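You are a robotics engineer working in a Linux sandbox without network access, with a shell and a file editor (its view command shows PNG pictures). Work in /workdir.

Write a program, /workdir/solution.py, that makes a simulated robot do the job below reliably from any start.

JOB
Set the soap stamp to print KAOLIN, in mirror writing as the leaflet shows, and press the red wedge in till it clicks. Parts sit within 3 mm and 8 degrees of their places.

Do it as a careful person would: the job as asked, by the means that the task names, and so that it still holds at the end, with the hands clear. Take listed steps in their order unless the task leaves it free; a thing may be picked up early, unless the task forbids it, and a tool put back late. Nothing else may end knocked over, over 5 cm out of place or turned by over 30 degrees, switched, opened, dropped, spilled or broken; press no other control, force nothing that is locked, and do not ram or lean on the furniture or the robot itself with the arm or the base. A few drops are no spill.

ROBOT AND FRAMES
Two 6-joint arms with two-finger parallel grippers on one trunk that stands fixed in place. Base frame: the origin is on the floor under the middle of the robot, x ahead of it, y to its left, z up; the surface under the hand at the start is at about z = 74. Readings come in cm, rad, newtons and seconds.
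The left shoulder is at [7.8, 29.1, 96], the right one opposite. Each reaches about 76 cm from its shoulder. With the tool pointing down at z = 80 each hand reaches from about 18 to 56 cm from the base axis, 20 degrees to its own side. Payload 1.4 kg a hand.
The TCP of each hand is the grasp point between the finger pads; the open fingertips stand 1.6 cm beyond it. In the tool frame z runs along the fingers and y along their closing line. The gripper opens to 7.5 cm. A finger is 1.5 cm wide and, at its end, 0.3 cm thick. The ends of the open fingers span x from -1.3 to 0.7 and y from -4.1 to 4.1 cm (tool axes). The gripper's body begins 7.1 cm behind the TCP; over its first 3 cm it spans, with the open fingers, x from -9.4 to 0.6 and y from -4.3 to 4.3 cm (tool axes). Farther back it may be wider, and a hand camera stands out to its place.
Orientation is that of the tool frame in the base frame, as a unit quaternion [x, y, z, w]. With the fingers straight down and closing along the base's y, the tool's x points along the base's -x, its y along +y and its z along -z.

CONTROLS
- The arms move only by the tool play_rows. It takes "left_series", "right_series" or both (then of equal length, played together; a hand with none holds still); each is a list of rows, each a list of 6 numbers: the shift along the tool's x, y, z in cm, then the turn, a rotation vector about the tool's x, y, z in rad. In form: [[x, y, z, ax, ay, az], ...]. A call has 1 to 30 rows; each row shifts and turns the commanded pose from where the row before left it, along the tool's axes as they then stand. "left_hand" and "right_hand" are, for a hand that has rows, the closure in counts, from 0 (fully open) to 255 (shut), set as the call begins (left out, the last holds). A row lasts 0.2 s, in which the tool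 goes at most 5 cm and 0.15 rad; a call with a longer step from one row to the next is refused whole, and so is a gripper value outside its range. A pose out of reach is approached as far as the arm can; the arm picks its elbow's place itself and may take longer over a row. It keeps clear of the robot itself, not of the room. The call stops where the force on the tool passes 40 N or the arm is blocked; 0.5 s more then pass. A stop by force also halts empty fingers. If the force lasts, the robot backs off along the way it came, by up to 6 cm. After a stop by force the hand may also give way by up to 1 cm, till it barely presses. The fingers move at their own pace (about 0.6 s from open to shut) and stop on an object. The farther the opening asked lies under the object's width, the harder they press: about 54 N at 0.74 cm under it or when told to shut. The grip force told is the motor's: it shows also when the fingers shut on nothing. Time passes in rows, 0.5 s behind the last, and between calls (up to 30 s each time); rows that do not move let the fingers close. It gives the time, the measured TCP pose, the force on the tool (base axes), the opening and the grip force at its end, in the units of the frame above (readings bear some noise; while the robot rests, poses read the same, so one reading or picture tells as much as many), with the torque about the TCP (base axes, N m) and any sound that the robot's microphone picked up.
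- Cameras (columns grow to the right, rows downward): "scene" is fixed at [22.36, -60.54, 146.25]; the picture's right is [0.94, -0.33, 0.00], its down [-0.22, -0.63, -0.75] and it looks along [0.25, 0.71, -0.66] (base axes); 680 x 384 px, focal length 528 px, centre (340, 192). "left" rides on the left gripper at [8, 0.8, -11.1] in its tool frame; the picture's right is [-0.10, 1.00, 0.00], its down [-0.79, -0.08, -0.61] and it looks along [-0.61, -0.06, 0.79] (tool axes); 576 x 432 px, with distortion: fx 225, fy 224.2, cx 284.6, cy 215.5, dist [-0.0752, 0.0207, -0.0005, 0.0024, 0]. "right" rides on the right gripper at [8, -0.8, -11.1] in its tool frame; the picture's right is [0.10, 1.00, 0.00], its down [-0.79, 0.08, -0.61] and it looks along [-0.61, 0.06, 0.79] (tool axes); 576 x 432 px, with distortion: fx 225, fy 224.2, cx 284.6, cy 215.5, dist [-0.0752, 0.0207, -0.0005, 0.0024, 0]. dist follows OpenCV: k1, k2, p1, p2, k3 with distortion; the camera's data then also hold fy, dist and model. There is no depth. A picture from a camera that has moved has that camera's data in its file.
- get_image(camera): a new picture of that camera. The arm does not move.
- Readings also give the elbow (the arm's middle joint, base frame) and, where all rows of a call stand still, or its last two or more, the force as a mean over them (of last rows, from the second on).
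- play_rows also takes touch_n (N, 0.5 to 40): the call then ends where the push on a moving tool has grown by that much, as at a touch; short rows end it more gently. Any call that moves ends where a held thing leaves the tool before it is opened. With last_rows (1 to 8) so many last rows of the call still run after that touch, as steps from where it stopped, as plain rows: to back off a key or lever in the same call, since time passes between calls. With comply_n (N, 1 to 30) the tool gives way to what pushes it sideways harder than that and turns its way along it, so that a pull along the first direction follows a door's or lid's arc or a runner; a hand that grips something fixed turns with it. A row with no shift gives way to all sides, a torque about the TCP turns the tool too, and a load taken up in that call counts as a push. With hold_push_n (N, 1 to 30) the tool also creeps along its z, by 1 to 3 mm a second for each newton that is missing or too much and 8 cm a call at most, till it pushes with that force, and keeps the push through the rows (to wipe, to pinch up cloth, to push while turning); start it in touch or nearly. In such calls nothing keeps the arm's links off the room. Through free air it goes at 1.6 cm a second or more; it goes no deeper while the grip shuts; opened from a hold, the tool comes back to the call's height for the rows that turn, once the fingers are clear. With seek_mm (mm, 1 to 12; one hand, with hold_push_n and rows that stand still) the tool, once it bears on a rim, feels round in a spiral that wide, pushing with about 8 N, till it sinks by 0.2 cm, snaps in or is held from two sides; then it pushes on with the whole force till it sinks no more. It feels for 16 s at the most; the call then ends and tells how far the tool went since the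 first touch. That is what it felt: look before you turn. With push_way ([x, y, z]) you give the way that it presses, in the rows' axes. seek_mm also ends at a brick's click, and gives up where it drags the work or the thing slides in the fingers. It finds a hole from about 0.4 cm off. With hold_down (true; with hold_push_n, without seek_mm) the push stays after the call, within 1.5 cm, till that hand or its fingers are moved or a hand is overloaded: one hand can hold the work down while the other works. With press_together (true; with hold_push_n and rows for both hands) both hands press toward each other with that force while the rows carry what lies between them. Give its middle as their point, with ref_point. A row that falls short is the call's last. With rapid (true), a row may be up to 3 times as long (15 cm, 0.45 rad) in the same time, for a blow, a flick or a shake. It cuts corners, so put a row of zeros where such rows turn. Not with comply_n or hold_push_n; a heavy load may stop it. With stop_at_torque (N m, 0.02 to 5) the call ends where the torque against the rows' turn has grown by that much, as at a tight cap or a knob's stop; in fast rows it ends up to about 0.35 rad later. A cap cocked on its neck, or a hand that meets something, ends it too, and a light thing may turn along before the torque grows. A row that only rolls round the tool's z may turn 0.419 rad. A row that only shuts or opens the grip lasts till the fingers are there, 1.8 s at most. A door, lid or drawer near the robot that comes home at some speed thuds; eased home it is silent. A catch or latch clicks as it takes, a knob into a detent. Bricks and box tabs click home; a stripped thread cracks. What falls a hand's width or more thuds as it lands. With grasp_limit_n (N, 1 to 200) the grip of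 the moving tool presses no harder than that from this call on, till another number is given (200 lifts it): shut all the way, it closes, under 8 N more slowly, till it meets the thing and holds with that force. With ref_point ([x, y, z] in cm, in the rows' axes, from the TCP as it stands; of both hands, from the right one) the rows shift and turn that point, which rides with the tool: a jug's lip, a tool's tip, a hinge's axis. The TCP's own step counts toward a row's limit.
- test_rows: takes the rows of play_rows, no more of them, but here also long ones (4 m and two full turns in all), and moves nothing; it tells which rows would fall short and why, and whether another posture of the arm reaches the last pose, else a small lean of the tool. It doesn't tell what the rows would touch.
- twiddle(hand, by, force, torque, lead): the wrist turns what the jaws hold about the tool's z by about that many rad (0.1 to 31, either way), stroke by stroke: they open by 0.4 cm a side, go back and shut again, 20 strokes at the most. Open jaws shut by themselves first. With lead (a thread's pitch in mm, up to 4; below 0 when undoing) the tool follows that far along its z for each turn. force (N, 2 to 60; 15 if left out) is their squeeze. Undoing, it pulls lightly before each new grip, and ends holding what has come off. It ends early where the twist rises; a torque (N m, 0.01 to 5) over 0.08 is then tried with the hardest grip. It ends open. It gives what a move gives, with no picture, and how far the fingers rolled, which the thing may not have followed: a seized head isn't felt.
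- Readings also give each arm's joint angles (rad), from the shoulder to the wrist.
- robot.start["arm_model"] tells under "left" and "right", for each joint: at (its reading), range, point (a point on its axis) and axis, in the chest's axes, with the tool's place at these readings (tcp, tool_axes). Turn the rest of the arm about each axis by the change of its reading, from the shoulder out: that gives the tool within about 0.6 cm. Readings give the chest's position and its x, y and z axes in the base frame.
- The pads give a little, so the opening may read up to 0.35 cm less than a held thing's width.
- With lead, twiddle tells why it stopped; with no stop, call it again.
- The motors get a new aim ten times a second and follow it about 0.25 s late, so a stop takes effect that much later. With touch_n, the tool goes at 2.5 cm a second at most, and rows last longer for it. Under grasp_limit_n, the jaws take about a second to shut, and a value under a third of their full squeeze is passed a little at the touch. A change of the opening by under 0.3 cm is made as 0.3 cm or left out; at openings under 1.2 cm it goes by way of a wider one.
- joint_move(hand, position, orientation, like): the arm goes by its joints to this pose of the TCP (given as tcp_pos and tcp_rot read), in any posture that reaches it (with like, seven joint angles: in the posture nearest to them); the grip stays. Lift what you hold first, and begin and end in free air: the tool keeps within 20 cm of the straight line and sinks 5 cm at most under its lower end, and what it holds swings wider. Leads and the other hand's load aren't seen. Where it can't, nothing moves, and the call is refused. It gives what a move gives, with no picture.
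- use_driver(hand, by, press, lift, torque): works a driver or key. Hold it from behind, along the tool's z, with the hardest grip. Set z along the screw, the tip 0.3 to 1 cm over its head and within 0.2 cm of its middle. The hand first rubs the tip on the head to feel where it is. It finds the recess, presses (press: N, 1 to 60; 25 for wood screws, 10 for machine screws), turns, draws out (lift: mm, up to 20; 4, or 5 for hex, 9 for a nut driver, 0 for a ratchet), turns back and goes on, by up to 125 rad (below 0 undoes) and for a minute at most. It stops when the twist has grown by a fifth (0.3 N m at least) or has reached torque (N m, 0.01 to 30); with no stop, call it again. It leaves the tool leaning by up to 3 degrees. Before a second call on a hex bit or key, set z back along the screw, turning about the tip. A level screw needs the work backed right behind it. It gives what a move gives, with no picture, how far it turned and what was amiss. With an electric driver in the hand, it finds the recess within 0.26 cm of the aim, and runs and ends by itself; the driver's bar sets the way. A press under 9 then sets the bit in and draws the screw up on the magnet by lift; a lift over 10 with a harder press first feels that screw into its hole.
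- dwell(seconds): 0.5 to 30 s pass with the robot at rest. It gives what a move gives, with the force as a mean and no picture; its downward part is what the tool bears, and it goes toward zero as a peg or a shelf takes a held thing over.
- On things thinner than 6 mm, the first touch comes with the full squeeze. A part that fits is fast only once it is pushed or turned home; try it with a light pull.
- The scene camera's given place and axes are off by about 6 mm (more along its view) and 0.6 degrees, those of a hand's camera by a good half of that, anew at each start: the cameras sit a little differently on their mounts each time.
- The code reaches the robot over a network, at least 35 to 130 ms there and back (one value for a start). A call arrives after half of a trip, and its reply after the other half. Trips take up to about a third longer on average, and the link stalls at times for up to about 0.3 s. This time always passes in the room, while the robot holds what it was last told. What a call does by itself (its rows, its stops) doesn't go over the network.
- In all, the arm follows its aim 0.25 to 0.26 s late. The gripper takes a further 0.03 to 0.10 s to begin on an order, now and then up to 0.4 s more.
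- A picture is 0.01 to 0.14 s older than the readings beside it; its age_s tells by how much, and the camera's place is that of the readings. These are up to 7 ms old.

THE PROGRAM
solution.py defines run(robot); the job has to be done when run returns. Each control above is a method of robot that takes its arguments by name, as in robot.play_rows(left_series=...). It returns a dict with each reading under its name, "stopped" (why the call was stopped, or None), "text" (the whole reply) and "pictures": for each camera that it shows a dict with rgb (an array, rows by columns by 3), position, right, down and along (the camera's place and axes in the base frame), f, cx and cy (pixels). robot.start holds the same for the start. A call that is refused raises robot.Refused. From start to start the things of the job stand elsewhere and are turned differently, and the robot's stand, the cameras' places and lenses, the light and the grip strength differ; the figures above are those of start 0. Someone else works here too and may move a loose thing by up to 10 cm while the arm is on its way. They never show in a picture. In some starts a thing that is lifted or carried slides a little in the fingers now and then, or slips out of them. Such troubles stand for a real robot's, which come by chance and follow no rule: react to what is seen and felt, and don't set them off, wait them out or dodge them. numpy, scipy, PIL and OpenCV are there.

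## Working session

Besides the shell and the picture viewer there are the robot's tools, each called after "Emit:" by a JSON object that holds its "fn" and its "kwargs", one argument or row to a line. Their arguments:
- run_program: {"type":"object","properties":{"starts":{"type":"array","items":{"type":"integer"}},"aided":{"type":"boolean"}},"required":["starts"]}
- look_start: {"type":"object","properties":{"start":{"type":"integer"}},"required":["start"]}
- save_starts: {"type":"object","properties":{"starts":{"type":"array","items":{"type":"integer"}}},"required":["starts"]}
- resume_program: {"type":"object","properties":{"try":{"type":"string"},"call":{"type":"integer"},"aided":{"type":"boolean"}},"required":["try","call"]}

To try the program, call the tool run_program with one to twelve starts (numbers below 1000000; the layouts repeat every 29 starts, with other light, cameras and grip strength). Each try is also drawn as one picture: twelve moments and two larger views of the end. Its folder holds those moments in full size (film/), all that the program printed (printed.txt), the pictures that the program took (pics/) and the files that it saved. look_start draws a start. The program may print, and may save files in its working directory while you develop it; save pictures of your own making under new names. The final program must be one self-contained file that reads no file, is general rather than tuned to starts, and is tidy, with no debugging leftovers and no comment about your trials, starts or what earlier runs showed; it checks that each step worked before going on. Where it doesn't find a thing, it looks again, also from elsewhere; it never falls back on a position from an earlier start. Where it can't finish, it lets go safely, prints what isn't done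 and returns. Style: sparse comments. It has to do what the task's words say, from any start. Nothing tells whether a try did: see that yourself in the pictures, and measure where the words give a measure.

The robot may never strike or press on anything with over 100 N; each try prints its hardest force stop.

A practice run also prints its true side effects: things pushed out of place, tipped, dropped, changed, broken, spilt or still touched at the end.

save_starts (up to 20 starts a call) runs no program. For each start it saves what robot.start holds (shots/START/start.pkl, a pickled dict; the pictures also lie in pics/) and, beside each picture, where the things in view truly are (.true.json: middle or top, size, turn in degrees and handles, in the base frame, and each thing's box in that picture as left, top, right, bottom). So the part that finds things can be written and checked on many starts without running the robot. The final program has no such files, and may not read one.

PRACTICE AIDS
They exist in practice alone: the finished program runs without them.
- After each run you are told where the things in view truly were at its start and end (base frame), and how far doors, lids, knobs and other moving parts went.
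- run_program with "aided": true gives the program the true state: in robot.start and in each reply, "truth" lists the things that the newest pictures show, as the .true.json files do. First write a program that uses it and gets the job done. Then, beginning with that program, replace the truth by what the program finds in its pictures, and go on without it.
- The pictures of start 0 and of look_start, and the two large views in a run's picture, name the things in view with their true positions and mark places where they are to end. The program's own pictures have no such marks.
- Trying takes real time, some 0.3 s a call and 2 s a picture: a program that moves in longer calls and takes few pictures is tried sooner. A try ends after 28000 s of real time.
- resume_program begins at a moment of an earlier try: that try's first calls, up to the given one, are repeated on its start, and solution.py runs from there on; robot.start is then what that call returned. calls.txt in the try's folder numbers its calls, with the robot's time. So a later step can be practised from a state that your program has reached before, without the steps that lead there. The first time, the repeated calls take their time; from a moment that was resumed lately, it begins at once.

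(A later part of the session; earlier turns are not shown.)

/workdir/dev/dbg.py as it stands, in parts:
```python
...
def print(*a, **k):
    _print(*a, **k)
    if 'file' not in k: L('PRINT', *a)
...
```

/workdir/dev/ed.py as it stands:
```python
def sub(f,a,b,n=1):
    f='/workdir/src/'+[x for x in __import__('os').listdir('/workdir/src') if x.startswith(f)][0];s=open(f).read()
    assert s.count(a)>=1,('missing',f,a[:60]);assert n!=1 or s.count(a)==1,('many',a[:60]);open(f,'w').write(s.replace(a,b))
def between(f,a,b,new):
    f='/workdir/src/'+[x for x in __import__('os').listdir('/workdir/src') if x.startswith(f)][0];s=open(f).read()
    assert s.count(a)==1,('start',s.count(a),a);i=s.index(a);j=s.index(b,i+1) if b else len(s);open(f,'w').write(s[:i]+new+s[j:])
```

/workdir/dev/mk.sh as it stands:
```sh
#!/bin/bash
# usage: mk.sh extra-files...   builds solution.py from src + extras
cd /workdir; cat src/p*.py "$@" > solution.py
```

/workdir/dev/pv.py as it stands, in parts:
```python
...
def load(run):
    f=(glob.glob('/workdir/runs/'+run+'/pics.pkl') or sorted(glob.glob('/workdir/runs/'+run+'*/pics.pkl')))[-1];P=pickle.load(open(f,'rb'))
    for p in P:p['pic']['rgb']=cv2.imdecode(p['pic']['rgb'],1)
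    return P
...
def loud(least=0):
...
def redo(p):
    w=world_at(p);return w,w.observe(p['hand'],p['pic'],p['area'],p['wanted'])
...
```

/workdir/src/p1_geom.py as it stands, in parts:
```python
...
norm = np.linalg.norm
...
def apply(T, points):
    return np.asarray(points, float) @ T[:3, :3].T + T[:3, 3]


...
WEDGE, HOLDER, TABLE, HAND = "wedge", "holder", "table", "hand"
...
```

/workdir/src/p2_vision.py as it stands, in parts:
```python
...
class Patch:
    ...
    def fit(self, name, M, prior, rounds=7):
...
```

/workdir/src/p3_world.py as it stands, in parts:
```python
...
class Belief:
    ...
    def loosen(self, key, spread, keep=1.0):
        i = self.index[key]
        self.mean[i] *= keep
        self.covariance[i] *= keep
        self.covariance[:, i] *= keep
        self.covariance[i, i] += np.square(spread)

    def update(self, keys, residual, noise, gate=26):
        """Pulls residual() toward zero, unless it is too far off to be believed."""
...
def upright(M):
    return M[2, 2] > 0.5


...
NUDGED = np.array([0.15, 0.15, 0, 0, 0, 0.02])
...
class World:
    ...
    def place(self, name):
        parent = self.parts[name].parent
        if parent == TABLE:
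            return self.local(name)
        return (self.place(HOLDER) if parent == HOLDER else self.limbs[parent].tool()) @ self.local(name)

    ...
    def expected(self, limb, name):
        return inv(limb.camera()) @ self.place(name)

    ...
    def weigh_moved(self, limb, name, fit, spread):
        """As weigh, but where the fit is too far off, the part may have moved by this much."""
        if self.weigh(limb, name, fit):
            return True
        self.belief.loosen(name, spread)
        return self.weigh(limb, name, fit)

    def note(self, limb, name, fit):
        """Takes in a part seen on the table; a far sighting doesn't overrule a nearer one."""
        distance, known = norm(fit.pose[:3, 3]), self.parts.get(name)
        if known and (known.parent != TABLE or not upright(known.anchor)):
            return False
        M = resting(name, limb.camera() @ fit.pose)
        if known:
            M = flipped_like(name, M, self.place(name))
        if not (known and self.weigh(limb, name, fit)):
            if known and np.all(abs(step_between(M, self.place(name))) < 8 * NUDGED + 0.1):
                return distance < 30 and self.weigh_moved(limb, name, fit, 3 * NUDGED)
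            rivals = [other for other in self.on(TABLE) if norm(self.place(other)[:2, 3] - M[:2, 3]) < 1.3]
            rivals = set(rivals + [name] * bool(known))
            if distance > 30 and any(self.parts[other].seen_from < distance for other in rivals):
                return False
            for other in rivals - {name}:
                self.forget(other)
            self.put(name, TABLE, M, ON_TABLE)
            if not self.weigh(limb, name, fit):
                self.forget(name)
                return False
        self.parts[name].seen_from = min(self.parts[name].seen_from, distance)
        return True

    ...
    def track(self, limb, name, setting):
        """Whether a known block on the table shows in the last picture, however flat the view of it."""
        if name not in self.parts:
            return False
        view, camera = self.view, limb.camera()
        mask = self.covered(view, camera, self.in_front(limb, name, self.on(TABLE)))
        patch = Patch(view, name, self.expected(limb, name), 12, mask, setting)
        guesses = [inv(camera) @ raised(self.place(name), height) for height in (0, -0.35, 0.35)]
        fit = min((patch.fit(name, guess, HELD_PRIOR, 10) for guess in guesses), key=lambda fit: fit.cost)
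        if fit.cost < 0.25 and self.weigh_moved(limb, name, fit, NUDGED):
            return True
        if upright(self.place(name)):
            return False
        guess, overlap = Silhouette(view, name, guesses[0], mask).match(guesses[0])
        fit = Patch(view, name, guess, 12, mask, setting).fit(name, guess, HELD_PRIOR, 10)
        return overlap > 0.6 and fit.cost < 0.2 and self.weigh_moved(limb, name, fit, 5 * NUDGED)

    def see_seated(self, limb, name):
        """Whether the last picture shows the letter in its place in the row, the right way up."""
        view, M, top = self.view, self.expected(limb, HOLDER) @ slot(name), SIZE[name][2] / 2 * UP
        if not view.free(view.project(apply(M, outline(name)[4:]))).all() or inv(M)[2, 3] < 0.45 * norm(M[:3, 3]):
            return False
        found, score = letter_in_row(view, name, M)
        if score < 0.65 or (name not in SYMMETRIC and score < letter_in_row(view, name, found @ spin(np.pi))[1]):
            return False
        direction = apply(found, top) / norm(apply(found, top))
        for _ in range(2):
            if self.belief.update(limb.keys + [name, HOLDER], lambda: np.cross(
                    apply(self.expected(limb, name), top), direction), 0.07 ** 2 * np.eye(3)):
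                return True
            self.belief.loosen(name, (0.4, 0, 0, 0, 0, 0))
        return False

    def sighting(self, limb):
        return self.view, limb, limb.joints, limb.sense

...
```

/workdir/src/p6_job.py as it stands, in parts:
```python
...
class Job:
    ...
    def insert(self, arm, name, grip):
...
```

View /workdir/tmp/a.png

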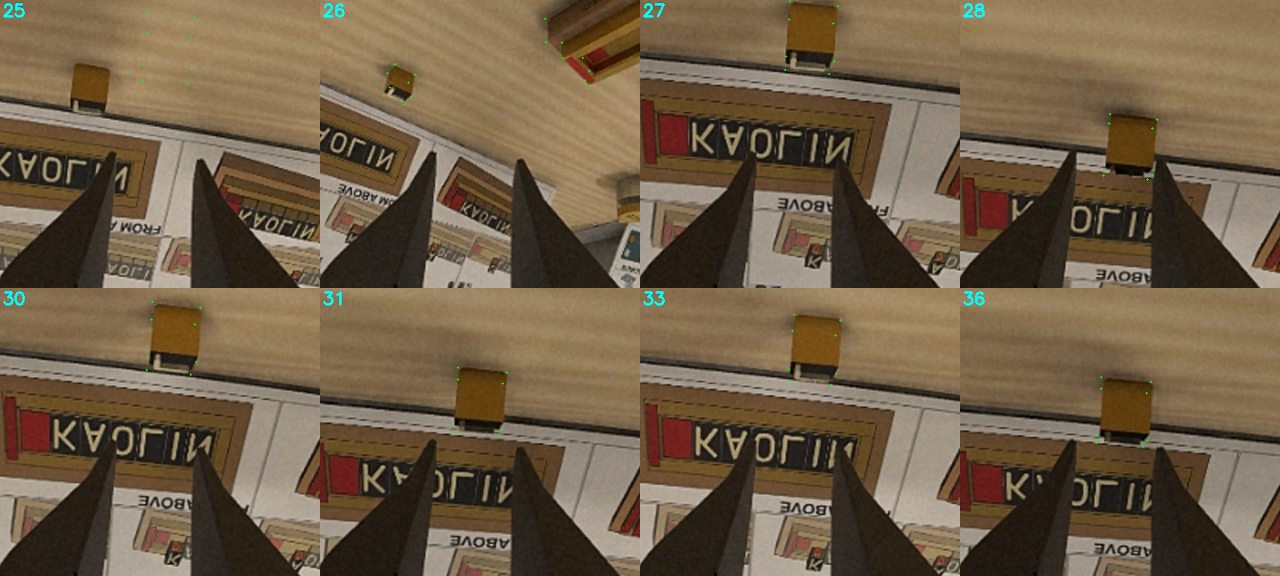

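```bash
cd /workdir && cat > tmp/t.py <<'EOF'
import sys;sys.path.insert(0,'/workdir/dev')
from pv import *
P=load('040_start91');loud()
for k in (27,28,31,34,35,36,39,40):
    w,r=redo(P[k]);l=w.limbs['r' and 'right'];print(k,l.joints,w.track(l,'L',HAND))
EOF
python3 tmp/t.py; sed -n 128,140p runs/040_start91/log.txt | cut -c1-130
```

```text
    ['L'] chi 1 [-0.111  0.013  0.071  0.012  0.013  0.01 ] sd [0.324 0.2   0.196 0.022 0.022 0.027]
27 [0.493 1.338 0.5   0.496 0.404 0.409] True
    ['L'] chi 63 [-0.659 -0.082  0.265  0.016 -0.155  0.037] sd [0.309 0.098 0.1   0.021 0.021 0.021]
    ['L'] chi 61 [-0.659 -0.082  0.265  0.016 -0.155  0.037] sd [0.343 0.179 0.102 0.021 0.021 0.029]
28 [0.494 1.427 0.479 0.474 0.407 0.411] False
    ['L'] chi 132 [-0.735 -0.09   0.258  0.018 -0.218  0.087] sd [0.29  0.098 0.094 0.021 0.021 0.021]
    ['L'] chi 123 [-0.735 -0.09   0.258  0.018 -0.218  0.087] sd [0.325 0.179 0.099 0.021 0.021 0.029]
31 [0.498 1.417 0.471 0.454 0.41  0.408] False
    ['L'] chi 12 [ 0.131 -0.021 -0.034 -0.     0.07   0.012] sd [0.262 0.094 0.138 0.021 0.021 0.021]
34 [0.494 1.412 0.439 0.456 0.408 0.404] True
    ['L'] chi 0 [-0.109  0.001  0.012 -0.002  0.007 -0.002] sd [0.274 0.082 0.102 0.021 0.021 0.019]
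35 [0.496 1.425 0.479 0.443 0.413 0.409] True
    ['L'] chi 74 [-0.458 -0.138  0.252  0.004 -0.165 -0.055] sd [0.281 0.091 0.091 0.021 0.021 0.024]
    ['L'] chi 70 [-0.458 -0.138  0.252  0.004 -0.165 -0.055] sd [0.317 0.175 0.094 0.021 0.021 0.031]
36 [0.492 1.464 0.392 0.488 0.407 0.409] False
    ['L'] chi 6 [-0.033 -0.02  -0.024 -0.01   0.004  0.05 ] sd [0.197 0.217 0.113 0.021 0.021 0.021]
39 [ 0.352  1.326  0.688  0.301 -0.309 -0.243] True
    ['L'] chi 1 [-0.065 -0.074  0.078 -0.01   0.013  0.01 ] sd [0.188 0.206 0.114 0.021 0.021 0.019]
40 [ 0.353  1.305  0.691  0.272 -0.295 -0.228] True
  296   track L True 
  301   approach [ 0.03 -0.06  0.14] bias [ -2  10 -31  10  -4  -4]
  301   pic 41 r   
  301   track L True 
  303   line [ 0.  0. -2.] err [-0.14  0.07 -0.42] F [-1.5, -1.4, 1.1]
  305   squeeze 2.29 19.2
  307   line [0. 0. 5.] err [-0.1   0.09 -0.89] F [-1.7, -0.7, -2.0]
  316   approach [ 0.09  0.18 -0.3 ] bias [ -2  -1 -17  -4  -1  -6]
  316   pic 42 r Lh L:0.08 h:0.06  grip [-0.02 -0.01 -0.39] rel [ -2.41 -17.56   2.09] [ -0.   0. -20.] TRUE [ -2.54 -17.54   2.1 
  321   approach [-0.06  0.05 -0.24] bias [ -4  -5 -15  -3  -4  -7]
  324   line [ 0.   0.  -1.7] err [0.05 0.11 0.21] F [-0.2, 0.2, 0.8]
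  329   line [0. 0. 5.] err [0.6  0.44 0.9 ] F [0.3, -1.4, -1.4]
  329 PLAN L call 144 straight left tilt 20 merit 5.3 at [42.75 -8.79] q [-0.81  1.08  1.03  0.66 -0.03 -0.24]
```

```bash
cd /workdir && cat > tmp/e.py <<'EOF'
import sys;sys.path.insert(0,'/workdir/dev')
from ed import *
between('p3','        direction = apply(found, top)','    def sighting(',
'''        if self.weigh_bearing(limb, name, found, top):
            return True
        self.belief.loosen(name, (0.4, 0, 0, 0, 0, 0))
        return self.weigh_bearing(limb, name, found, top)

''')
sub('p3','''    def note(self, limb, name, fit):''','''    def weigh_bearing(self, limb, name, seen, point=(0, 0, 0)):
        """Takes in only the direction in which this point of the part was seen."""
        direction = apply(seen, point) / norm(apply(seen, point))
        keys = limb.keys + [name] + [HOLDER] * (self.parts[name].parent == HOLDER)
        return self.belief.update(keys, lambda: np.cross(apply(self.expected(limb, name), point), direction),
                                  0.07 ** 2 * np.eye(3))

    def note(self, limb, name, fit):''')
sub('p3','''        if fit.cost < 0.25 and self.weigh_moved(limb, name, fit, NUDGED):
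            return True
        if upright(self.place(name)):
            return False
''','''        if fit.cost < 0.25 and self.weigh_moved(limb, name, fit, NUDGED):
            return True
        if upright(self.place(name)):
            return fit.cost < 0.15 and self.weigh_bearing(limb, name, fit.pose)
''')
EOF
python3 tmp/e.py; python3 tmp/t.py | grep -v chi; dev/mk.sh dev/dbg.py
```

```text
27 [0.493 1.338 0.5   0.496 0.404 0.409] True
28 [0.494 1.427 0.479 0.474 0.407 0.411] True
31 [0.498 1.417 0.471 0.454 0.41  0.408] True
34 [0.494 1.412 0.439 0.456 0.408 0.404] True
35 [0.496 1.425 0.479 0.443 0.413 0.409] True
36 [0.492 1.464 0.392 0.488 0.407 0.409] True
39 [ 0.352  1.326  0.688  0.301 -0.309 -0.243] True
40 [ 0.353  1.305  0.691  0.272 -0.295 -0.228] True
```

Emit:
{"fn": "run_program", "kwargs": {
  "starts": [89],
  "aided": true
}}

```text
start 89: the program ran to its end; ended at 532 s after 249 calls; force stops 0; side effects: none; picture: runs/045_start89/film.png
truly, at the start (base frame, cm): stamp holder middle [36.2, -4.4, 75.8], turned 89.0 degrees; letter n block middle [43.7, 2.6, 75.2], turned -163.0 degrees; letter i block middle [49.0, 10.4, 75.2], turned -178.0 degrees; letter l block middle [52.5, 6.7, 75.2], turned 159.0 degrees; letter o block middle [51.7, -15.3, 75.2], turned -46.0 degrees; letter a block middle [56.5, 10.1, 75.2], turned 170.0 degrees; letter k block middle [53.8, 2.4, 75.2], turned -110.0 degrees; lock wedge middle [61.5, 5.3, 75.0], turned 66.0 degrees; mould tube middle [53.3, -26.0, 80.0], turned -90.0 degrees; letter t block middle [43.3, 15.0, 75.2], turned -90.0 degrees; letter e block middle [49.8, -8.0, 75.2], turned -90.0 degrees; silicone end plug middle [47.8, -35.0, 75.0], turned -90.0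 degrees; battery pack middle [47.3, 33.0, 76.2], turned -90.0 degrees; flower screen middle [56.8, -35.0, 75.1], turned -90.0 degrees; pull rod middle [66.3, -36.0, 83.0], turned -90.0 degrees; kaolin dose jar middle [56.3, 31.5, 76.7], turned -90.0 degrees
truly, at the end (base frame, cm): stamp holder middle [36.2, -4.5, 75.8], turned 89.0 degrees; letter n block middle [36.1, -8.5, 77.9], turned 89.0 degrees; letter i block middle [36.2, -7.3, 77.9], turned 89.0 degrees; letter l block middle [36.2, -6.1, 77.9], turned 89.0 degrees; letter o block middle [36.2, -4.7, 77.9], turned -91.0 degrees; letter a block middle [36.2, -3.3, 77.9], turned 90.0 degrees; letter k block middle [36.2, -1.9, 77.9], turned 91.0 degrees; lock wedge middle [36.2, -0.4, 77.8], turned 90.0 degrees; silicone end plug middle [47.8, -35.0, 75.0], turned -90.0 degrees; mould tube middle [53.3, -26.0, 80.0], turned -90.0 degrees; column mould base middle [54.8, -50.0, 82.5], turned -90.0 degrees; holder arm middle [55.3, 43.3, 74.7], turned 180.0 degrees; flower screen middle [56.8, -35.0, 75.1], turned -90.0 degrees; kaolin dose jar middle [56.3, 31.5, 76.7], turned -90.0 degrees; letter t block middle [43.3, 15.0, 75.2], turned -90.0 degrees; pull rod middle [66.3, -36.0, 83.0], turned -90.0 degrees
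Done: the stamp reads KAOLIN in mirror writing, and the wedge has clicked.
calls 249 pics 63 time 532.1 cpu 25
```

Emit:
{"fn": "run_program", "kwargs": {
  "starts": [91,95,96,98,99,100,101,102,103,104,105,106],
  "aided": true
}}

```text
start 91: the program ran to its end; ended at 550 s after 264 calls; force stops 0; side effects: none; picture: runs/046_start91/film.png
truly, at the start (base frame, cm): stamp holder middle [51.2, 7.2, 75.8], turned -12.0 degrees; letter n block middle [40.6, 3.9, 75.2], turned -123.0 degrees; letter i block middle [48.6, -8.9, 75.2], turned -39.0 degrees; letter l block middle [63.4, 0.7, 75.2], turned 5.0 degrees; letter o block middle [43.0, -0.8, 75.2], turned 142.0 degrees; letter a block middle [37.5, 16.6, 75.2], turned -42.0 degrees; letter k block middle [35.1, -7.1, 75.2], turned -160.0 degrees; lock wedge middle [55.0, 15.2, 75.0], turned 115.0 degrees; stand post middle [52.3, 47.5, 82.8], turned -90.0 degrees; letter e block middle [54.8, -8.0, 75.2], turned -90.0 degrees; mould tube middle [58.3, -26.0, 80.0], turned -90.0 degrees; clamp knob middle [52.3, 40.5, 75.0], turned -90.0 degrees; silicone end plug middle [52.8, -35.0, 75.0], turned -90.0 degrees; battery pack middle [52.3, 33.0, 76.2], turned -90.0 degrees; letter t block middle [48.3, 15.0, 75.2], turned -90.0 degrees; holder arm middle [60.3, 43.3, 74.7], turned -180.0 degrees
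truly, at the end (base frame, cm): stamp holder middle [51.2, 7.2, 75.8], turned -12.0 degrees; letter n block middle [47.2, 8.1, 77.9], turned -12.0 degrees; letter i block middle [48.4, 7.8, 77.9], turned -12.0 degrees; letter l block middle [49.5, 7.5, 77.9], turned -12.0 degrees; letter o block middle [50.9, 7.2, 77.9], turned 168.0 degrees; letter a block middle [52.3, 6.9, 77.9], turned -12.0 degrees; letter k block middle [53.6, 6.6, 77.9], turned -12.0 degrees; lock wedge middle [55.1, 6.3, 77.8], turned 167.0 degrees; stand post middle [52.3, 47.5, 82.8], turned -90.0 degrees; battery pack middle [52.3, 33.0, 76.2], turned -90.0 degrees; silicone end plug middle [52.8, -35.0, 75.0], turned -90.0 degrees; mould tube middle [58.3, -26.0, 80.0], turned -90.0 degrees; holder arm middle [60.3, 43.3, 74.7], turned -180.0 degrees; letter t block middle [48.3, 15.0, 75.2], turned -90.0 degrees; kaolin dose jar middle [61.3, 31.5, 76.7], turned -90.0 degrees; column mould base middle [59.8, -50.0, 82.5], turned -90.0 degrees
Done: the stamp reads KAOLIN in mirror writing, and the wedge has clicked.
calls 264 pics 64 time 549.7 cpu 28

start 95: the program ran to its end; ended at 556 s after 259 calls; force stops 0; side effects: none; picture: runs/046_start95/film.png
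truly, at the start (base frame, cm): stamp holder middle [46.1, 5.6, 75.8], turned -128.0 degrees; letter n block middle [57.4, 16.1, 75.2], turned 39.0 degrees; letter i block middle [57.5, -3.7, 75.2], turned 98.0 degrees; letter l block middle [34.1, -11.8, 75.2], turned -5.0 degrees; letter o block middle [45.2, -15.3, 75.2], turned -52.0 degrees; letter a block middle [60.2, 23.0, 75.2], turned -107.0 degrees; letter k block middle [34.7, -0.4, 75.2], turned -106.0 degrees; lock wedge middle [60.4, 5.8, 75.0], turned 13.0 degrees; mould tube middle [58.3, -26.0, 80.0], turned -90.0 degrees; letter t block middle [48.3, 15.0, 75.2], turned -90.0 degrees; letter e block middle [54.8, -8.0, 75.2], turned -90.0 degrees; silicone end plug middle [52.8, -35.0, 75.0], turned -90.0 degrees; battery pack middle [52.3, 33.0, 76.2], turned -90.0 degrees; flower screen middle [61.8, -35.0, 75.1], turned -90.0 degrees; pull rod middle [71.3, -36.0, 83.0], turned -90.0 degrees; kaolin dose jar middle [61.3, 31.5, 76.7], turned -90.0 degrees
truly, at the end (base frame, cm): stamp holder middle [46.1, 5.6, 75.8], turned -128.0 degrees; letter n block middle [48.7, 8.8, 77.9], turned 52.0 degrees; letter i block middle [47.9, 7.9, 77.9], turned -128.0 degrees; letter l block middle [47.1, 6.9, 77.9], turned -128.0 degrees; letter o block middle [46.3, 5.8, 77.9], turned 52.0 degrees; letter a block middle [45.4, 4.8, 77.9], turned -128.0 degrees; letter k block middle [44.5, 3.6, 77.9], turned -127.0 degrees; lock wedge middle [43.6, 2.4, 77.8], turned 52.0 degrees; battery pack middle [52.3, 33.0, 76.2], turned -90.0 degrees; silicone end plug middle [52.8, -35.0, 75.0], turned -90.0 degrees; mould tube middle [58.3, -26.0, 80.0], turned -90.0 degrees; column mould base middle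 [59.8, -50.0, 82.5], turned -90.0 degrees; holder arm middle [60.3, 43.3, 74.7], turned 180.0 degrees; kaolin dose jar middle [61.3, 31.5, 76.7], turned -90.0 degrees; letter t block middle [48.3, 15.0, 75.2], turned -90.0 degrees; flower screen middle [61.8, -35.0, 75.1], turned -90.0 degrees
Done: the stamp reads KAOLIN in mirror writing, and the wedge has clicked.
calls 259 pics 63 time 556.4 cpu 25

start 96: the program ran to its end; ended at 636 s after 242 calls; force stops 0; side effects: none; picture: runs/046_start96/film.png
truly, at the start (base frame, cm): stamp holder middle [43.5, 5.7, 75.8], turned -97.0 degrees; letter n block middle [49.3, 15.4, 75.2], turned 141.0 degrees; letter i block middle [62.9, 8.8, 75.2], turned -124.0 degrees; letter l block middle [52.6, 3.1, 75.2], turned -25.0 degrees; letter o block middle [54.4, 23.9, 75.2], turned 134.0 degrees; letter a block middle [49.1, 19.1, 75.2], turned -177.0 degrees; letter k block middle [46.3, -5.5, 75.2], turned 9.0 degrees; lock wedge middle [33.8, 3.1, 75.0], turned -47.0 degrees; stand post middle [47.3, 52.5, 82.8], turned -90.0 degrees; letter e block middle [49.8, -3.0, 75.2], turned -90.0 degrees; clamp knob middle [47.3, 45.5, 75.0], turned -90.0 degrees; mould tube middle [53.3, -21.0, 80.0], turned -90.0 degrees; battery pack middle [47.3, 38.0, 76.2], turned -90.0 degrees; letter t block middle [43.3, 20.0, 75.2], turned -90.0 degrees; silicone end plug middle [47.8, -30.0, 75.0], turned -90.0 degrees; holder arm middle [55.3, 48.3, 74.7], turned -180.0 degrees
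truly, at the end (base frame, cm): stamp holder middle [43.5, 5.7, 75.8], turned -97.0 degrees; letter n block middle [35.2, 9.8, 74.7], turned 151.0 degrees; letter i block middle [62.9, 8.8, 75.2], turned -124.0 degrees; letter l block middle [52.6, 3.1, 75.2], turned -25.0 degrees; letter o block middle [54.4, 23.9, 75.2], turned 134.0 degrees; letter a block middle [49.1, 19.1, 75.2], turned -177.0 degrees; letter k block middle [46.3, -5.5, 75.2], turned 9.0 degrees; lock wedge middle [33.8, 3.1, 75.0], turned -47.0 degrees; stand post middle [47.3, 52.5, 82.8], turned -90.0 degrees; battery pack middle [47.3, 38.0, 76.2], turned -90.0 degrees; clamp knob middle [47.3, 45.5, 75.0], turned -90.0 degrees; silicone end plug middle [47.8, -30.0, 75.0], turned -90.0 degrees; letter t block middle [43.3, 20.0, 75.2], turned -90.0 degrees; column mould base middle [54.8, -45.0, 82.5], turned -90.0 degrees; kaolin dose jar middle [56.3, 36.5, 76.7], turned -90.0 degrees; holder arm middle [55.3, 48.3, 74.7], turned -180.0 degrees
Setback: the N isn't in the channel
Setback: the N isn't where it was
Setback: the N isn't to be found
Setback: the N isn't to be found
Not done: the wedge, and the letters N I L O A K
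calls 242 pics 76 time 635.6 cpu 59

start 98: the program ran to its end; ended at 509 s after 238 calls; force stops 0; side effects: none; picture: runs/046_start98/film.png
truly, at the start (base frame, cm): stamp holder middle [52.0, 4.9, 75.8], turned -101.0 degrees; letter n block middle [41.8, -10.5, 75.2], turned 151.0 degrees; letter i block middle [50.3, -4.8, 75.2], turned -95.0 degrees; letter l block middle [44.3, -17.2, 75.2], turned -115.0 degrees; letter o block middle [34.4, -20.1, 75.2], turned -120.0 degrees; letter a block middle [43.4, -3.7, 75.2], turned 0.0 degrees; letter k block middle [55.4, -22.9, 75.2], turned -4.0 degrees; lock wedge middle [37.7, -6.9, 75.0], turned 3.0 degrees; letter t block middle [43.3, 10.0, 75.2], turned -90.0 degrees; letter e block middle [49.8, -13.0, 75.2], turned -90.0 degrees; mould tube middle [53.3, -31.0, 80.0], turned -90.0 degrees; battery pack middle [47.3, 28.0, 76.2], turned -90.0 degrees; silicone end plug middle [47.8, -40.0, 75.0], turned -90.0 degrees; kaolin dose jar middle [56.3, 26.5, 76.7], turned -90.0 degrees; clamp knob middle [47.3, 35.5, 75.0], turned -90.0 degrees; flower screen middle [56.8, -40.0, 75.1], turned -90.0 degrees
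truly, at the end (base frame, cm): stamp holder middle [32.4, 8.8, 75.8], turned -100.0 degrees; letter n block middle [33.2, 12.8, 77.9], turned -100.0 degrees; letter i block middle [33.0, 11.6, 77.9], turned -101.0 degrees; letter l block middle [32.7, 10.4, 77.9], turned -101.0 degrees; letter o block middle [32.5, 9.0, 77.9], turned -101.0 degrees; letter a block middle [32.2, 7.6, 77.9], turned -101.0 degrees; letter k block middle [32.0, 6.3, 77.9], turned -100.0 degrees; lock wedge middle [31.7, 4.8, 77.8], turned -100.0 degrees; silicone end plug middle [47.8, -40.0, 75.0], turned -90.0 degrees; battery pack middle [47.3, 28.0, 76.2], turned -90.0 degrees; mould tube middle [53.3, -31.0, 80.0], turned -90.0 degrees; holder arm middle [55.3, 38.3, 74.7], turned 180.0 degrees; flower screen middle [56.8, -40.0, 75.1], turned -90.0 degrees; column mould base middle [54.8, -55.0, 82.5], turned -90.0 degrees; kaolin dose jar middle [56.3, 26.5, 76.7], turned -90.0 degrees; pull rod middle [66.3, -41.0, 83.0], turned -90.0 degrees
Done: the stamp reads KAOLIN in mirror writing, and the wedge has clicked.
calls 238 pics 57 time 509.0 cpu 28

start 99: the program ran to its end; ended at 683 s after 260 calls; force stops 0; side effects: none; picture: runs/046_start99/film.png
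truly, at the start (base frame, cm): stamp holder middle [62.8, 2.1, 75.8], turned -98.0 degrees; letter n block middle [52.2, 13.3, 75.2], turned -121.0 degrees; letter i block middle [48.2, 16.7, 75.2], turned 84.0 degrees; letter l block middle [55.9, 33.1, 75.2], turned 89.0 degrees; letter o block middle [36.5, 15.8, 75.2], turned -133.0 degrees; letter a block middle [57.6, 13.5, 75.2], turned -119.0 degrees; letter k block middle [46.2, 26.5, 75.2], turned 36.0 degrees; lock wedge middle [39.1, 28.0, 75.0], turned -78.0 degrees; letter t block middle [48.3, 30.0, 75.2], turned -90.0 degrees; battery pack middle [52.3, 48.0, 76.2], turned -90.0 degrees; mould tube middle [58.3, -11.0, 80.0], turned -90.0 degrees; silicone end plug middle [52.8, -20.0, 75.0], turned -90.0 degrees; letter e block middle [54.8, 7.0, 75.2], turned -90.0 degrees; kaolin dose jar middle [61.3, 46.5, 76.7], turned -90.0 degrees; clamp knob middle [52.3, 55.5, 75.0], turned -90.0 degrees; stand post middle [52.3, 62.5, 82.8], turned -90.0 degrees
truly, at the end (base frame, cm): stamp holder middle [40.9, 3.8, 75.8], turned -99.0 degrees; letter n block middle [41.4, 6.7, 77.4], turned -104.0 degrees; letter i block middle [48.2, 16.7, 75.2], turned 84.0 degrees; letter l block middle [55.9, 33.1, 75.2], turned 89.0 degrees; letter o block middle [36.5, 15.8, 75.2], turned -133.0 degrees; letter a block middle [57.6, 13.5, 75.2], turned -119.0 degrees; letter k block middle [46.2, 26.5, 75.2], turned 36.0 degrees; lock wedge middle [39.1, 28.0, 75.0], turned -78.0 degrees; letter t block middle [48.3, 30.0, 75.2], turned -90.0 degrees; battery pack middle [52.3, 48.0, 76.2], turned -90.0 degrees; stand post middle [52.3, 62.5, 82.8], turned -90.0 degrees; clamp knob middle [52.3, 55.5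, 75.0], turned -90.0 degrees; column mould base middle [59.8, -35.0, 82.5], turned -90.0 degrees; silicone end plug middle [52.8, -20.0, 75.0], turned -90.0 degrees; kaolin dose jar middle [61.3, 46.5, 76.7], turned -90.0 degrees; holder arm middle [60.3, 58.3, 74.7], turned -180.0 degrees
Setback: the holder has moved
Setback: the left arm stopped: stopped in row 9 (left hand): the held thing left the tool; the commanded pose is now the measured one
Setback: the right arm stopped: stopped in row 4 (right hand): the held thing left the tool; the commanded pose is now the measured one
Setback: the N isn't in the channel
Setback: the N isn't to be found
Setback: the N isn't to be found
Not done: the wedge, and the letters N I L O A K
calls 260 pics 70 time 682.7 cpu 53

start 100: the program ran to its end; ended at 566 s after 263 calls; force stops 0; side effects: none; picture: runs/046_start100/film.png
truly, at the start (base frame, cm): stamp holder middle [40.0, -10.4, 75.8], turned -21.0 degrees; letter n block middle [33.1, 5.1, 75.2], turned 5.0 degrees; letter i block middle [53.6, -3.6, 75.2], turned -154.0 degrees; letter l block middle [52.7, 11.7, 75.2], turned 150.0 degrees; letter o block middle [34.0, -18.7, 75.2], turned 131.0 degrees; letter a block middle [58.0, -11.1, 75.2], turned 123.0 degrees; letter k block middle [37.6, 0.2, 75.2], turned 6.0 degrees; lock wedge middle [56.1, 17.8, 75.0], turned -132.0 degrees; stand post middle [47.3, 42.5, 82.8], turned -90.0 degrees; mould tube middle [53.3, -31.0, 80.0], turned -90.0 degrees; letter e block middle [49.8, -13.0, 75.2], turned -90.0 degrees; clamp knob middle [47.3, 35.5, 75.0], turned -90.0 degrees; battery pack middle [47.3, 28.0, 76.2], turned -90.0 degrees; silicone end plug middle [47.8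, -40.0, 75.0], turned -90.0 degrees; holder arm middle [55.3, 38.3, 74.7], turned 180.0 degrees; flower screen middle [56.8, -40.0, 75.1], turned -90.0 degrees
truly, at the end (base frame, cm): stamp holder middle [40.0, -10.4, 75.8], turned -21.0 degrees; letter n block middle [36.2, -9.0, 77.9], turned -21.0 degrees; letter i block middle [37.3, -9.4, 77.9], turned 159.0 degrees; letter l block middle [38.4, -9.8, 77.9], turned -21.0 degrees; letter o block middle [39.7, -10.3, 77.9], turned 159.0 degrees; letter a block middle [41.0, -10.8, 77.9], turned -21.0 degrees; letter k block middle [42.4, -11.3, 77.9], turned -20.0 degrees; lock wedge middle [43.8, -11.9, 77.8], turned 159.0 degrees; stand post middle [47.3, 42.5, 82.8], turned -90.0 degrees; silicone end plug middle [47.8, -40.0, 75.0], turned -90.0 degrees; clamp knob middle [47.3, 35.5, 75.0], turned -90.0 degrees; battery pack middle [47.3, 28.0, 76.2], turned -90.0 degrees; mould tube middle [53.3, -31.0, 80.0], turned -90.0 degrees; holder arm middle [55.3, 38.3, 74.7], turned 180.0 degrees; flower screen middle [56.8, -40.0, 75.1], turned -90.0 degrees; column mould base middle [54.8, -55.0, 82.5], turned -90.0 degrees
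Done: the stamp reads KAOLIN in mirror writing, and the wedge has clicked.
calls 263 pics 65 time 566.0 cpu 31

start 101: the program ran to its end; ended at 984 s after 416 calls; force stops 0; side effects: none; picture: runs/046_start101/film.png
truly, at the start (base frame, cm): stamp holder middle [48.6, -3.2, 75.8], turned -34.0 degrees; letter n block middle [51.6, -20.0, 75.2], turned 87.0 degrees; letter i block middle [40.5, 8.3, 75.2], turned 147.0 degrees; letter l block middle [60.2, -2.9, 75.2], turned -12.0 degrees; letter o block middle [38.4, -1.0, 75.2], turned 136.0 degrees; letter a block middle [41.7, 21.0, 75.2], turned -72.0 degrees; letter k block middle [49.2, 15.8, 75.2], turned -33.0 degrees; lock wedge middle [46.7, -23.9, 75.0], turned 91.0 degrees; letter t block middle [48.3, 10.0, 75.2], turned -90.0 degrees; battery pack middle [52.3, 28.0, 76.2], turned -90.0 degrees; letter e block middle [54.8, -13.0, 75.2], turned -90.0 degrees; clamp knob middle [52.3, 35.5, 75.0], turned -90.0 degrees; stand post middle [52.3, 42.5, 82.8], turned -90.0 degrees; kaolin dose jar middle [61.3, 26.5, 76.7], turned -90.0 degrees; mould tube middle [58.3, -31.0, 80.0], turned -90.0 degrees; holder arm middle [60.3, 38.3, 74.7], turned 180.0 degrees
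truly, at the end (base frame, cm): stamp holder middle [48.6, -3.2, 75.8], turned -33.0 degrees; letter n block middle [45.2, -0.9, 77.9], turned 147.0 degrees; letter i block middle [46.2, -1.6, 77.9], turned 147.0 degrees; letter l block middle [47.2, -2.2, 77.9], turned -33.0 degrees; letter o block middle [48.4, -3.0, 77.9], turned 147.0 degrees; letter a block middle [49.5, -3.8, 77.9], turned -33.0 degrees; letter k block middle [50.7, -4.6, 77.9], turned -33.0 degrees; lock wedge middle [52.0, -5.4, 77.8], turned 147.0 degrees; stand post middle [52.3, 42.5, 82.8], turned -90.0 degrees; clamp knob middle [52.3, 35.5, 75.0], turned -90.0 degrees; silicone end plug middle [52.8, -40.0, 75.0], turned -90.0 degrees; battery pack middle [52.3, 28.0, 76.2], turned -90.0 degrees; mould tube middle [58.3, -31.0, 80.0], turned -90.0 degrees; holder arm middle [60.3, 38.3, 74.7], turned 180.0 degrees; column mould base middle [59.8, -55.0, 82.5], turned -90.0 degrees; flower screen middle [61.8, -40.0, 75.1], turned -90.0 degrees
Setback: the left arm stopped: stopped in row 9 (left hand): the held thing left the tool; the commanded pose is now the measured one
Setback: the fingers met something over the L
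Setback: the L isn't where it was
Setback: the L isn't where it was
Setback: the L isn't where it was
Setback: the L isn't where it was
Done: the stamp reads KAOLIN in mirror writing, and the wedge has clicked.
calls 416 pics 101 time 984.4 cpu 61

start 102: the program ran to its end; ended at 846 s after 366 calls; force stops 0; side effects: none; picture: runs/046_start102/film.png
truly, at the start (base frame, cm): stamp holder middle [38.7, 9.3, 75.8], turned -14.0 degrees; letter n block middle [24.5, 17.8, 75.2], turned 61.0 degrees; letter i block middle [40.7, 25.4, 75.2], turned -79.0 degrees; letter l block middle [49.5, 11.2, 75.2], turned -112.0 degrees; letter o block middle [60.7, 9.6, 75.2], turned -66.0 degrees; letter a block middle [41.6, 36.1, 75.2], turned 82.0 degrees; letter k block middle [42.8, -14.0, 75.2], turned -131.0 degrees; lock wedge middle [28.4, 10.8, 75.0], turned 17.0 degrees; letter t block middle [43.3, 20.0, 75.2], turned -90.0 degrees; letter e block middle [49.8, -3.0, 75.2], turned -90.0 degrees; battery pack middle [47.3, 38.0, 76.2], turned -90.0 degrees; mould tube middle [53.3, -21.0, 80.0], turned -90.0 degrees; kaolin dose jar middle [56.3, 36.5, 76.7], turned -90.0 degrees; clamp knob middle [47.3, 45.5, 75.0], turned -90.0 degrees; stand post middle [47.3, 52.5, 82.8], turned -90.0 degrees; silicone end plug middle [47.8, -30.0, 75.0], turned -90.0 degrees
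truly, at the end (base frame, cm): stamp holder middle [38.7, 9.3, 75.8], turned -14.0 degrees; letter n block middle [34.8, 10.3, 77.9], turned 166.0 degrees; letter i block middle [35.9, 10.0, 77.9], turned -14.0 degrees; letter l block middle [37.1, 9.7, 77.9], turned -14.0 degrees; letter o block middle [38.5, 9.4, 77.9], turned -14.0 degrees; letter a block middle [39.8, 9.0, 77.9], turned -14.0 degrees; letter k block middle [41.2, 8.6, 77.9], turned -15.0 degrees; lock wedge middle [42.7, 8.3, 77.8], turned 165.0 degrees; stand post middle [47.3, 52.5, 82.8], turned -90.0 degrees; battery pack middle [47.3, 38.0, 76.2], turned -90.0 degrees; clamp knob middle [47.3, 45.5, 75.0], turned -90.0 degrees; silicone end plug middle [47.8, -30.0, 75.0], turned -90.0 degrees; letter t block middle [43.3, 20.0, 75.2], turned -90.0 degrees; column mould base middle [54.8, -45.0, 82.5], turned -90.0 degrees; kaolin dose jar middle [56.3, 36.5, 76.7], turned -90.0 degrees; holder arm middle [55.3, 48.3, 74.7], turned -180.0 degrees
Setback: the wedge doesn't sit right in the fingers
Setback: the wedge isn't where it was
Setback: the left arm stopped: stopped in row 9 (left hand): the held thing left the tool; the commanded pose is now the measured one
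Done: the stamp reads KAOLIN in mirror writing, and the wedge has clicked.
calls 366 pics 87 time 845.8 cpu 39

start 103: the program ran to its end; ended at 619 s after 278 calls; force stops 0; side effects: none; picture: runs/046_start103/film.png
truly, at the start (base frame, cm): stamp holder middle [36.5, -17.8, 75.8], turned 66.0 degrees; letter n block middle [70.0, 1.7, 75.2], turned -173.0 degrees; letter i block middle [51.6, -3.3, 75.2], turned 94.0 degrees; letter l block middle [49.4, 0.5, 75.2], turned 64.0 degrees; letter o block middle [42.9, -3.9, 75.2], turned 88.0 degrees; letter a block middle [51.8, 18.9, 75.2], turned -57.0 degrees; letter k block middle [37.9, 7.9, 75.2], turned -111.0 degrees; lock wedge middle [35.4, 15.8, 75.0], turned -177.0 degrees; stand post middle [52.3, 47.5, 82.8], turned -90.0 degrees; mould tube middle [58.3, -26.0, 80.0], turned -90.0 degrees; clamp knob middle [52.3, 40.5, 75.0], turned -90.0 degrees; silicone end plug middle [52.8, -35.0, 75.0], turned -90.0 degrees; battery pack middle [52.3, 33.0, 76.2], turned -90.0 degrees; letter e block middle [54.8, -8.0, 75.2], turned -90.0 degrees; holder arm middle [60.3, 43.3, 74.7], turned 180.0 degrees; flower screen middle [61.8, -35.0, 75.1], turned -90.0 degrees
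truly, at the end (base frame, cm): stamp holder middle [36.5, -17.8, 75.8], turned 66.0 degrees; letter n block middle [34.9, -21.6, 77.9], turned 66.0 degrees; letter i block middle [35.4, -20.5, 77.9], turned 66.0 degrees; letter l block middle [35.9, -19.4, 77.9], turned 66.0 degrees; letter o block middle [36.4, -18.1, 77.9], turned 66.0 degrees; letter a block middle [37.0, -16.8, 77.9], turned 66.0 degrees; letter k block middle [37.5, -15.5, 77.9], turned 66.0 degrees; lock wedge middle [38.2, -14.1, 77.8], turned -114.0 degrees; stand post middle [52.3, 47.5, 82.8], turned -90.0 degrees; clamp knob middle [52.3, 40.5, 75.0], turned -90.0 degrees; battery pack middle [52.3, 33.0, 76.2], turned -90.0 degrees; silicone end plug middle [52.8, -35.0, 75.0], turned -90.0 degrees; mould tube middle [58.3, -26.0, 80.0], turned -90.0 degrees; column mould base middle [59.8, -50.0, 82.5], turned -90.0 degrees; holder arm middle [60.3, 43.3, 74.7], turned 180.0 degrees; letter t block middle [48.3, 15.0, 75.2], turned -90.0 degrees
Setback: the fingers met something over the N
Setback: the N has slid in the fingers
Done: the stamp reads KAOLIN in mirror writing, and the wedge has clicked.
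calls 278 pics 70 time 618.5 cpu 33

start 104: the program ran to its end; ended at 581 s after 273 calls; force stops 0; side effects: none; picture: runs/046_start104/film.png
truly, at the start (base frame, cm): stamp holder middle [35.4, -12.7, 75.8], turned 27.0 degrees; letter n block middle [29.9, 16.4, 75.2], turned -6.0 degrees; letter i block middle [38.5, 5.0, 75.2], turned 69.0 degrees; letter l block middle [43.5, -2.7, 75.2], turned 179.0 degrees; letter o block middle [54.7, 9.3, 75.2], turned 177.0 degrees; letter a block middle [46.1, 1.7, 75.2], turned -31.0 degrees; letter k block middle [58.6, 1.7, 75.2], turned -143.0 degrees; lock wedge middle [54.3, 1.5, 75.0], turned -58.0 degrees; letter t block middle [43.3, 15.0, 75.2], turned -90.0 degrees; letter e block middle [49.8, -8.0, 75.2], turned -90.0 degrees; mould tube middle [53.3, -26.0, 80.0], turned -90.0 degrees; battery pack middle [47.3, 33.0, 76.2], turned -90.0 degrees; kaolin dose jar middle [56.3, 31.5, 76.7], turned -90.0 degrees; silicone end plug middle [47.8, -35.0, 75.0], turned -90.0 degrees; clamp knob middle [47.3, 40.5, 75.0], turned -90.0 degrees; flower screen middle [56.8, -35.0, 75.1], turned -90.0 degrees
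truly, at the end (base frame, cm): stamp holder middle [35.4, -12.7, 75.8], turned 27.0 degrees; letter n block middle [31.7, -14.5, 77.9], turned -153.0 degrees; letter i block middle [32.8, -14.0, 77.9], turned 27.0 degrees; letter l block middle [33.9, -13.4, 77.9], turned 27.0 degrees; letter o block middle [35.1, -12.8, 77.9], turned -153.0 degrees; letter a block middle [36.4, -12.2, 77.9], turned 27.0 degrees; letter k block middle [37.6, -11.6, 77.9], turned 27.0 degrees; lock wedge middle [39.0, -10.9, 77.8], turned 26.0 degrees; stand post middle [47.3, 47.5, 82.8], turned -90.0 degrees; clamp knob middle [47.3, 40.5, 75.0], turned -90.0 degrees; battery pack middle [47.3, 33.0, 76.2], turned -90.0 degrees; silicone end plug middle [47.8, -35.0, 75.0], turned -90.0 degrees; mould tube middle [53.3, -26.0, 80.0], turned -90.0 degrees; holder arm middle [55.3, 43.3, 74.7], turned 180.0 degrees; column mould base middle [54.8, -50.0, 82.5], turned -90.0 degrees; kaolin dose jar middle [56.3, 31.5, 76.7], turned -90.0 degrees
Setback: the O has moved
Done: the stamp reads KAOLIN in mirror writing, and the wedge has clicked.
calls 273 pics 64 time 581.3 cpu 31

start 105: the program ran to its end; ended at 480 s after 229 calls; force stops 0; side effects: none; picture: runs/046_start105/film.png
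truly, at the start (base frame, cm): stamp holder middle [40.5, 23.5, 75.8], turned 179.0 degrees; letter n block middle [46.6, 11.0, 75.2], turned -134.0 degrees; letter i block middle [31.4, 15.9, 75.2], turned -178.0 degrees; letter l block middle [59.9, 14.6, 75.2], turned 150.0 degrees; letter o block middle [34.6, 29.9, 75.2], turned 87.0 degrees; letter a block middle [52.2, 18.5, 75.2], turned -95.0 degrees; letter k block middle [54.6, -1.4, 75.2], turned 127.0 degrees; lock wedge middle [45.2, 15.8, 75.0], turned -115.0 degrees; letter t block middle [43.3, 30.0, 75.2], turned -90.0 degrees; letter e block middle [49.8, 7.0, 75.2], turned -90.0 degrees; mould tube middle [53.3, -11.0, 80.0], turned -90.0 degrees; battery pack middle [47.3, 48.0, 76.2], turned -90.0 degrees; silicone end plug middle [47.8, -20.0, 75.0], turned -90.0 degrees; clamp knob middle [47.3, 55.5, 75.0], turned -90.0 degrees; kaolin dose jar middle [56.3, 46.5, 76.7], turned -90.0 degrees; flower screen middle [56.8, -20.0, 75.1], turned -90.0 degrees
truly, at the end (base frame, cm): stamp holder middle [40.5, 23.5, 75.8], turned 180.0 degrees; letter n block middle [44.6, 23.4, 77.9], turned 180.0 degrees; letter i block middle [43.4, 23.4, 77.9], turned 180.0 degrees; letter l block middle [42.2, 23.5, 77.9], turned 180.0 degrees; letter o block middle [40.8, 23.5, 77.9], turned 180.0 degrees; letter a block middle [39.4, 23.5, 77.9], turned 180.0 degrees; letter k block middle [37.9, 23.5, 77.9], turned 180.0 degrees; lock wedge middle [36.5, 23.5, 77.8], turned 0.0 degrees; battery pack middle [47.3, 48.0, 76.2], turned -90.0 degrees; letter t block middle [43.3, 30.0, 75.2], turned -90.0 degrees; stand post middle [47.3, 62.5, 82.8], turned -90.0 degrees; clamp knob middle [47.3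, 55.5, 75.0], turned -90.0 degrees; kaolin dose jar middle [56.3, 46.5, 76.7], turned -90.0 degrees; column mould base middle [54.8, -35.0, 82.5], turned -90.0 degrees; silicone end plug middle [47.8, -20.0, 75.0], turned -90.0 degrees; holder arm middle [55.3, 58.3, 74.7], turned -180.0 degrees
Setback: the L has slid in the fingers
Done: the stamp reads KAOLIN in mirror writing, and the wedge has clicked.
calls 229 pics 56 time 479.8 cpu 24

start 106: the program ran to its end; ended at 504 s after 240 calls; force stops 0; side effects: none; picture: runs/046_start106/film.png
truly, at the start (base frame, cm): stamp holder middle [58.6, 1.6, 75.8], turned 121.0 degrees; letter n block middle [48.2, 18.1, 75.2], turned 149.0 degrees; letter i block middle [47.1, 7.0, 75.2], turned 168.0 degrees; letter l block middle [55.9, 24.6, 75.2], turned 150.0 degrees; letter o block middle [40.2, 17.4, 75.2], turned -25.0 degrees; letter a block middle [47.2, 22.1, 75.2], turned -168.0 degrees; letter k block middle [51.8, 14.0, 75.2], turned 76.0 degrees; lock wedge middle [51.9, -9.9, 75.0], turned -144.0 degrees; letter t block middle [43.3, 25.0, 75.2], turned -90.0 degrees; letter e block middle [49.8, 2.0, 75.2], turned -90.0 degrees; mould tube middle [53.3, -16.0, 80.0], turned -90.0 degrees; battery pack middle [47.3, 43.0, 76.2], turned -90.0 degrees; silicone end plug middle [47.8, -25.0, 75.0], turned -90.0 degrees; kaolin dose jar middle [56.3, 41.5, 76.7], turned -90.0 degrees; clamp knob middle [47.3, 50.5, 75.0], turned -90.0 degrees; flower screen middle [56.8, -25.0, 75.1], turned -90.0 degrees
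truly, at the end (base frame, cm): stamp holder middle [38.5, 0.4, 75.8], turned 122.0 degrees; letter n block middle [40.7, -3.1, 77.9], turned 122.0 degrees; letter i block middle [40.0, -2.1, 77.9], turned 122.0 degrees; letter l block middle [39.4, -1.1, 77.9], turned 122.0 degrees; letter o block middle [38.7, 0.1, 77.9], turned -58.0 degrees; letter a block middle [37.9, 1.3, 77.9], turned 122.0 degrees; letter k block middle [37.2, 2.5, 77.9], turned 122.0 degrees; lock wedge middle [36.4, 3.8, 77.8], turned -58.0 degrees; silicone end plug middle [47.8, -25.0, 75.0], turned -90.0 degrees; column mould base middle [54.8, -40.0, 82.5], turned -90.0 degrees; kaolin dose jar middle [56.3, 41.5, 76.7], turned -90.0 degrees; mould tube middle [53.3, -16.0, 80.0], turned -90.0 degrees; flower screen middle [56.8, -25.0, 75.1], turned -90.0 degrees; oats dose jar middle [64.8, 41.5, 76.7], turned -90.0 degrees; pull rod middle [66.3, -26.0, 83.0], turned -90.0 degrees
Setback: the wedge has slid in the fingers
Done: the stamp reads KAOLIN in mirror writing, and the wedge has clicked.
calls 240 pics 60 time 504.3 cpu 29
```

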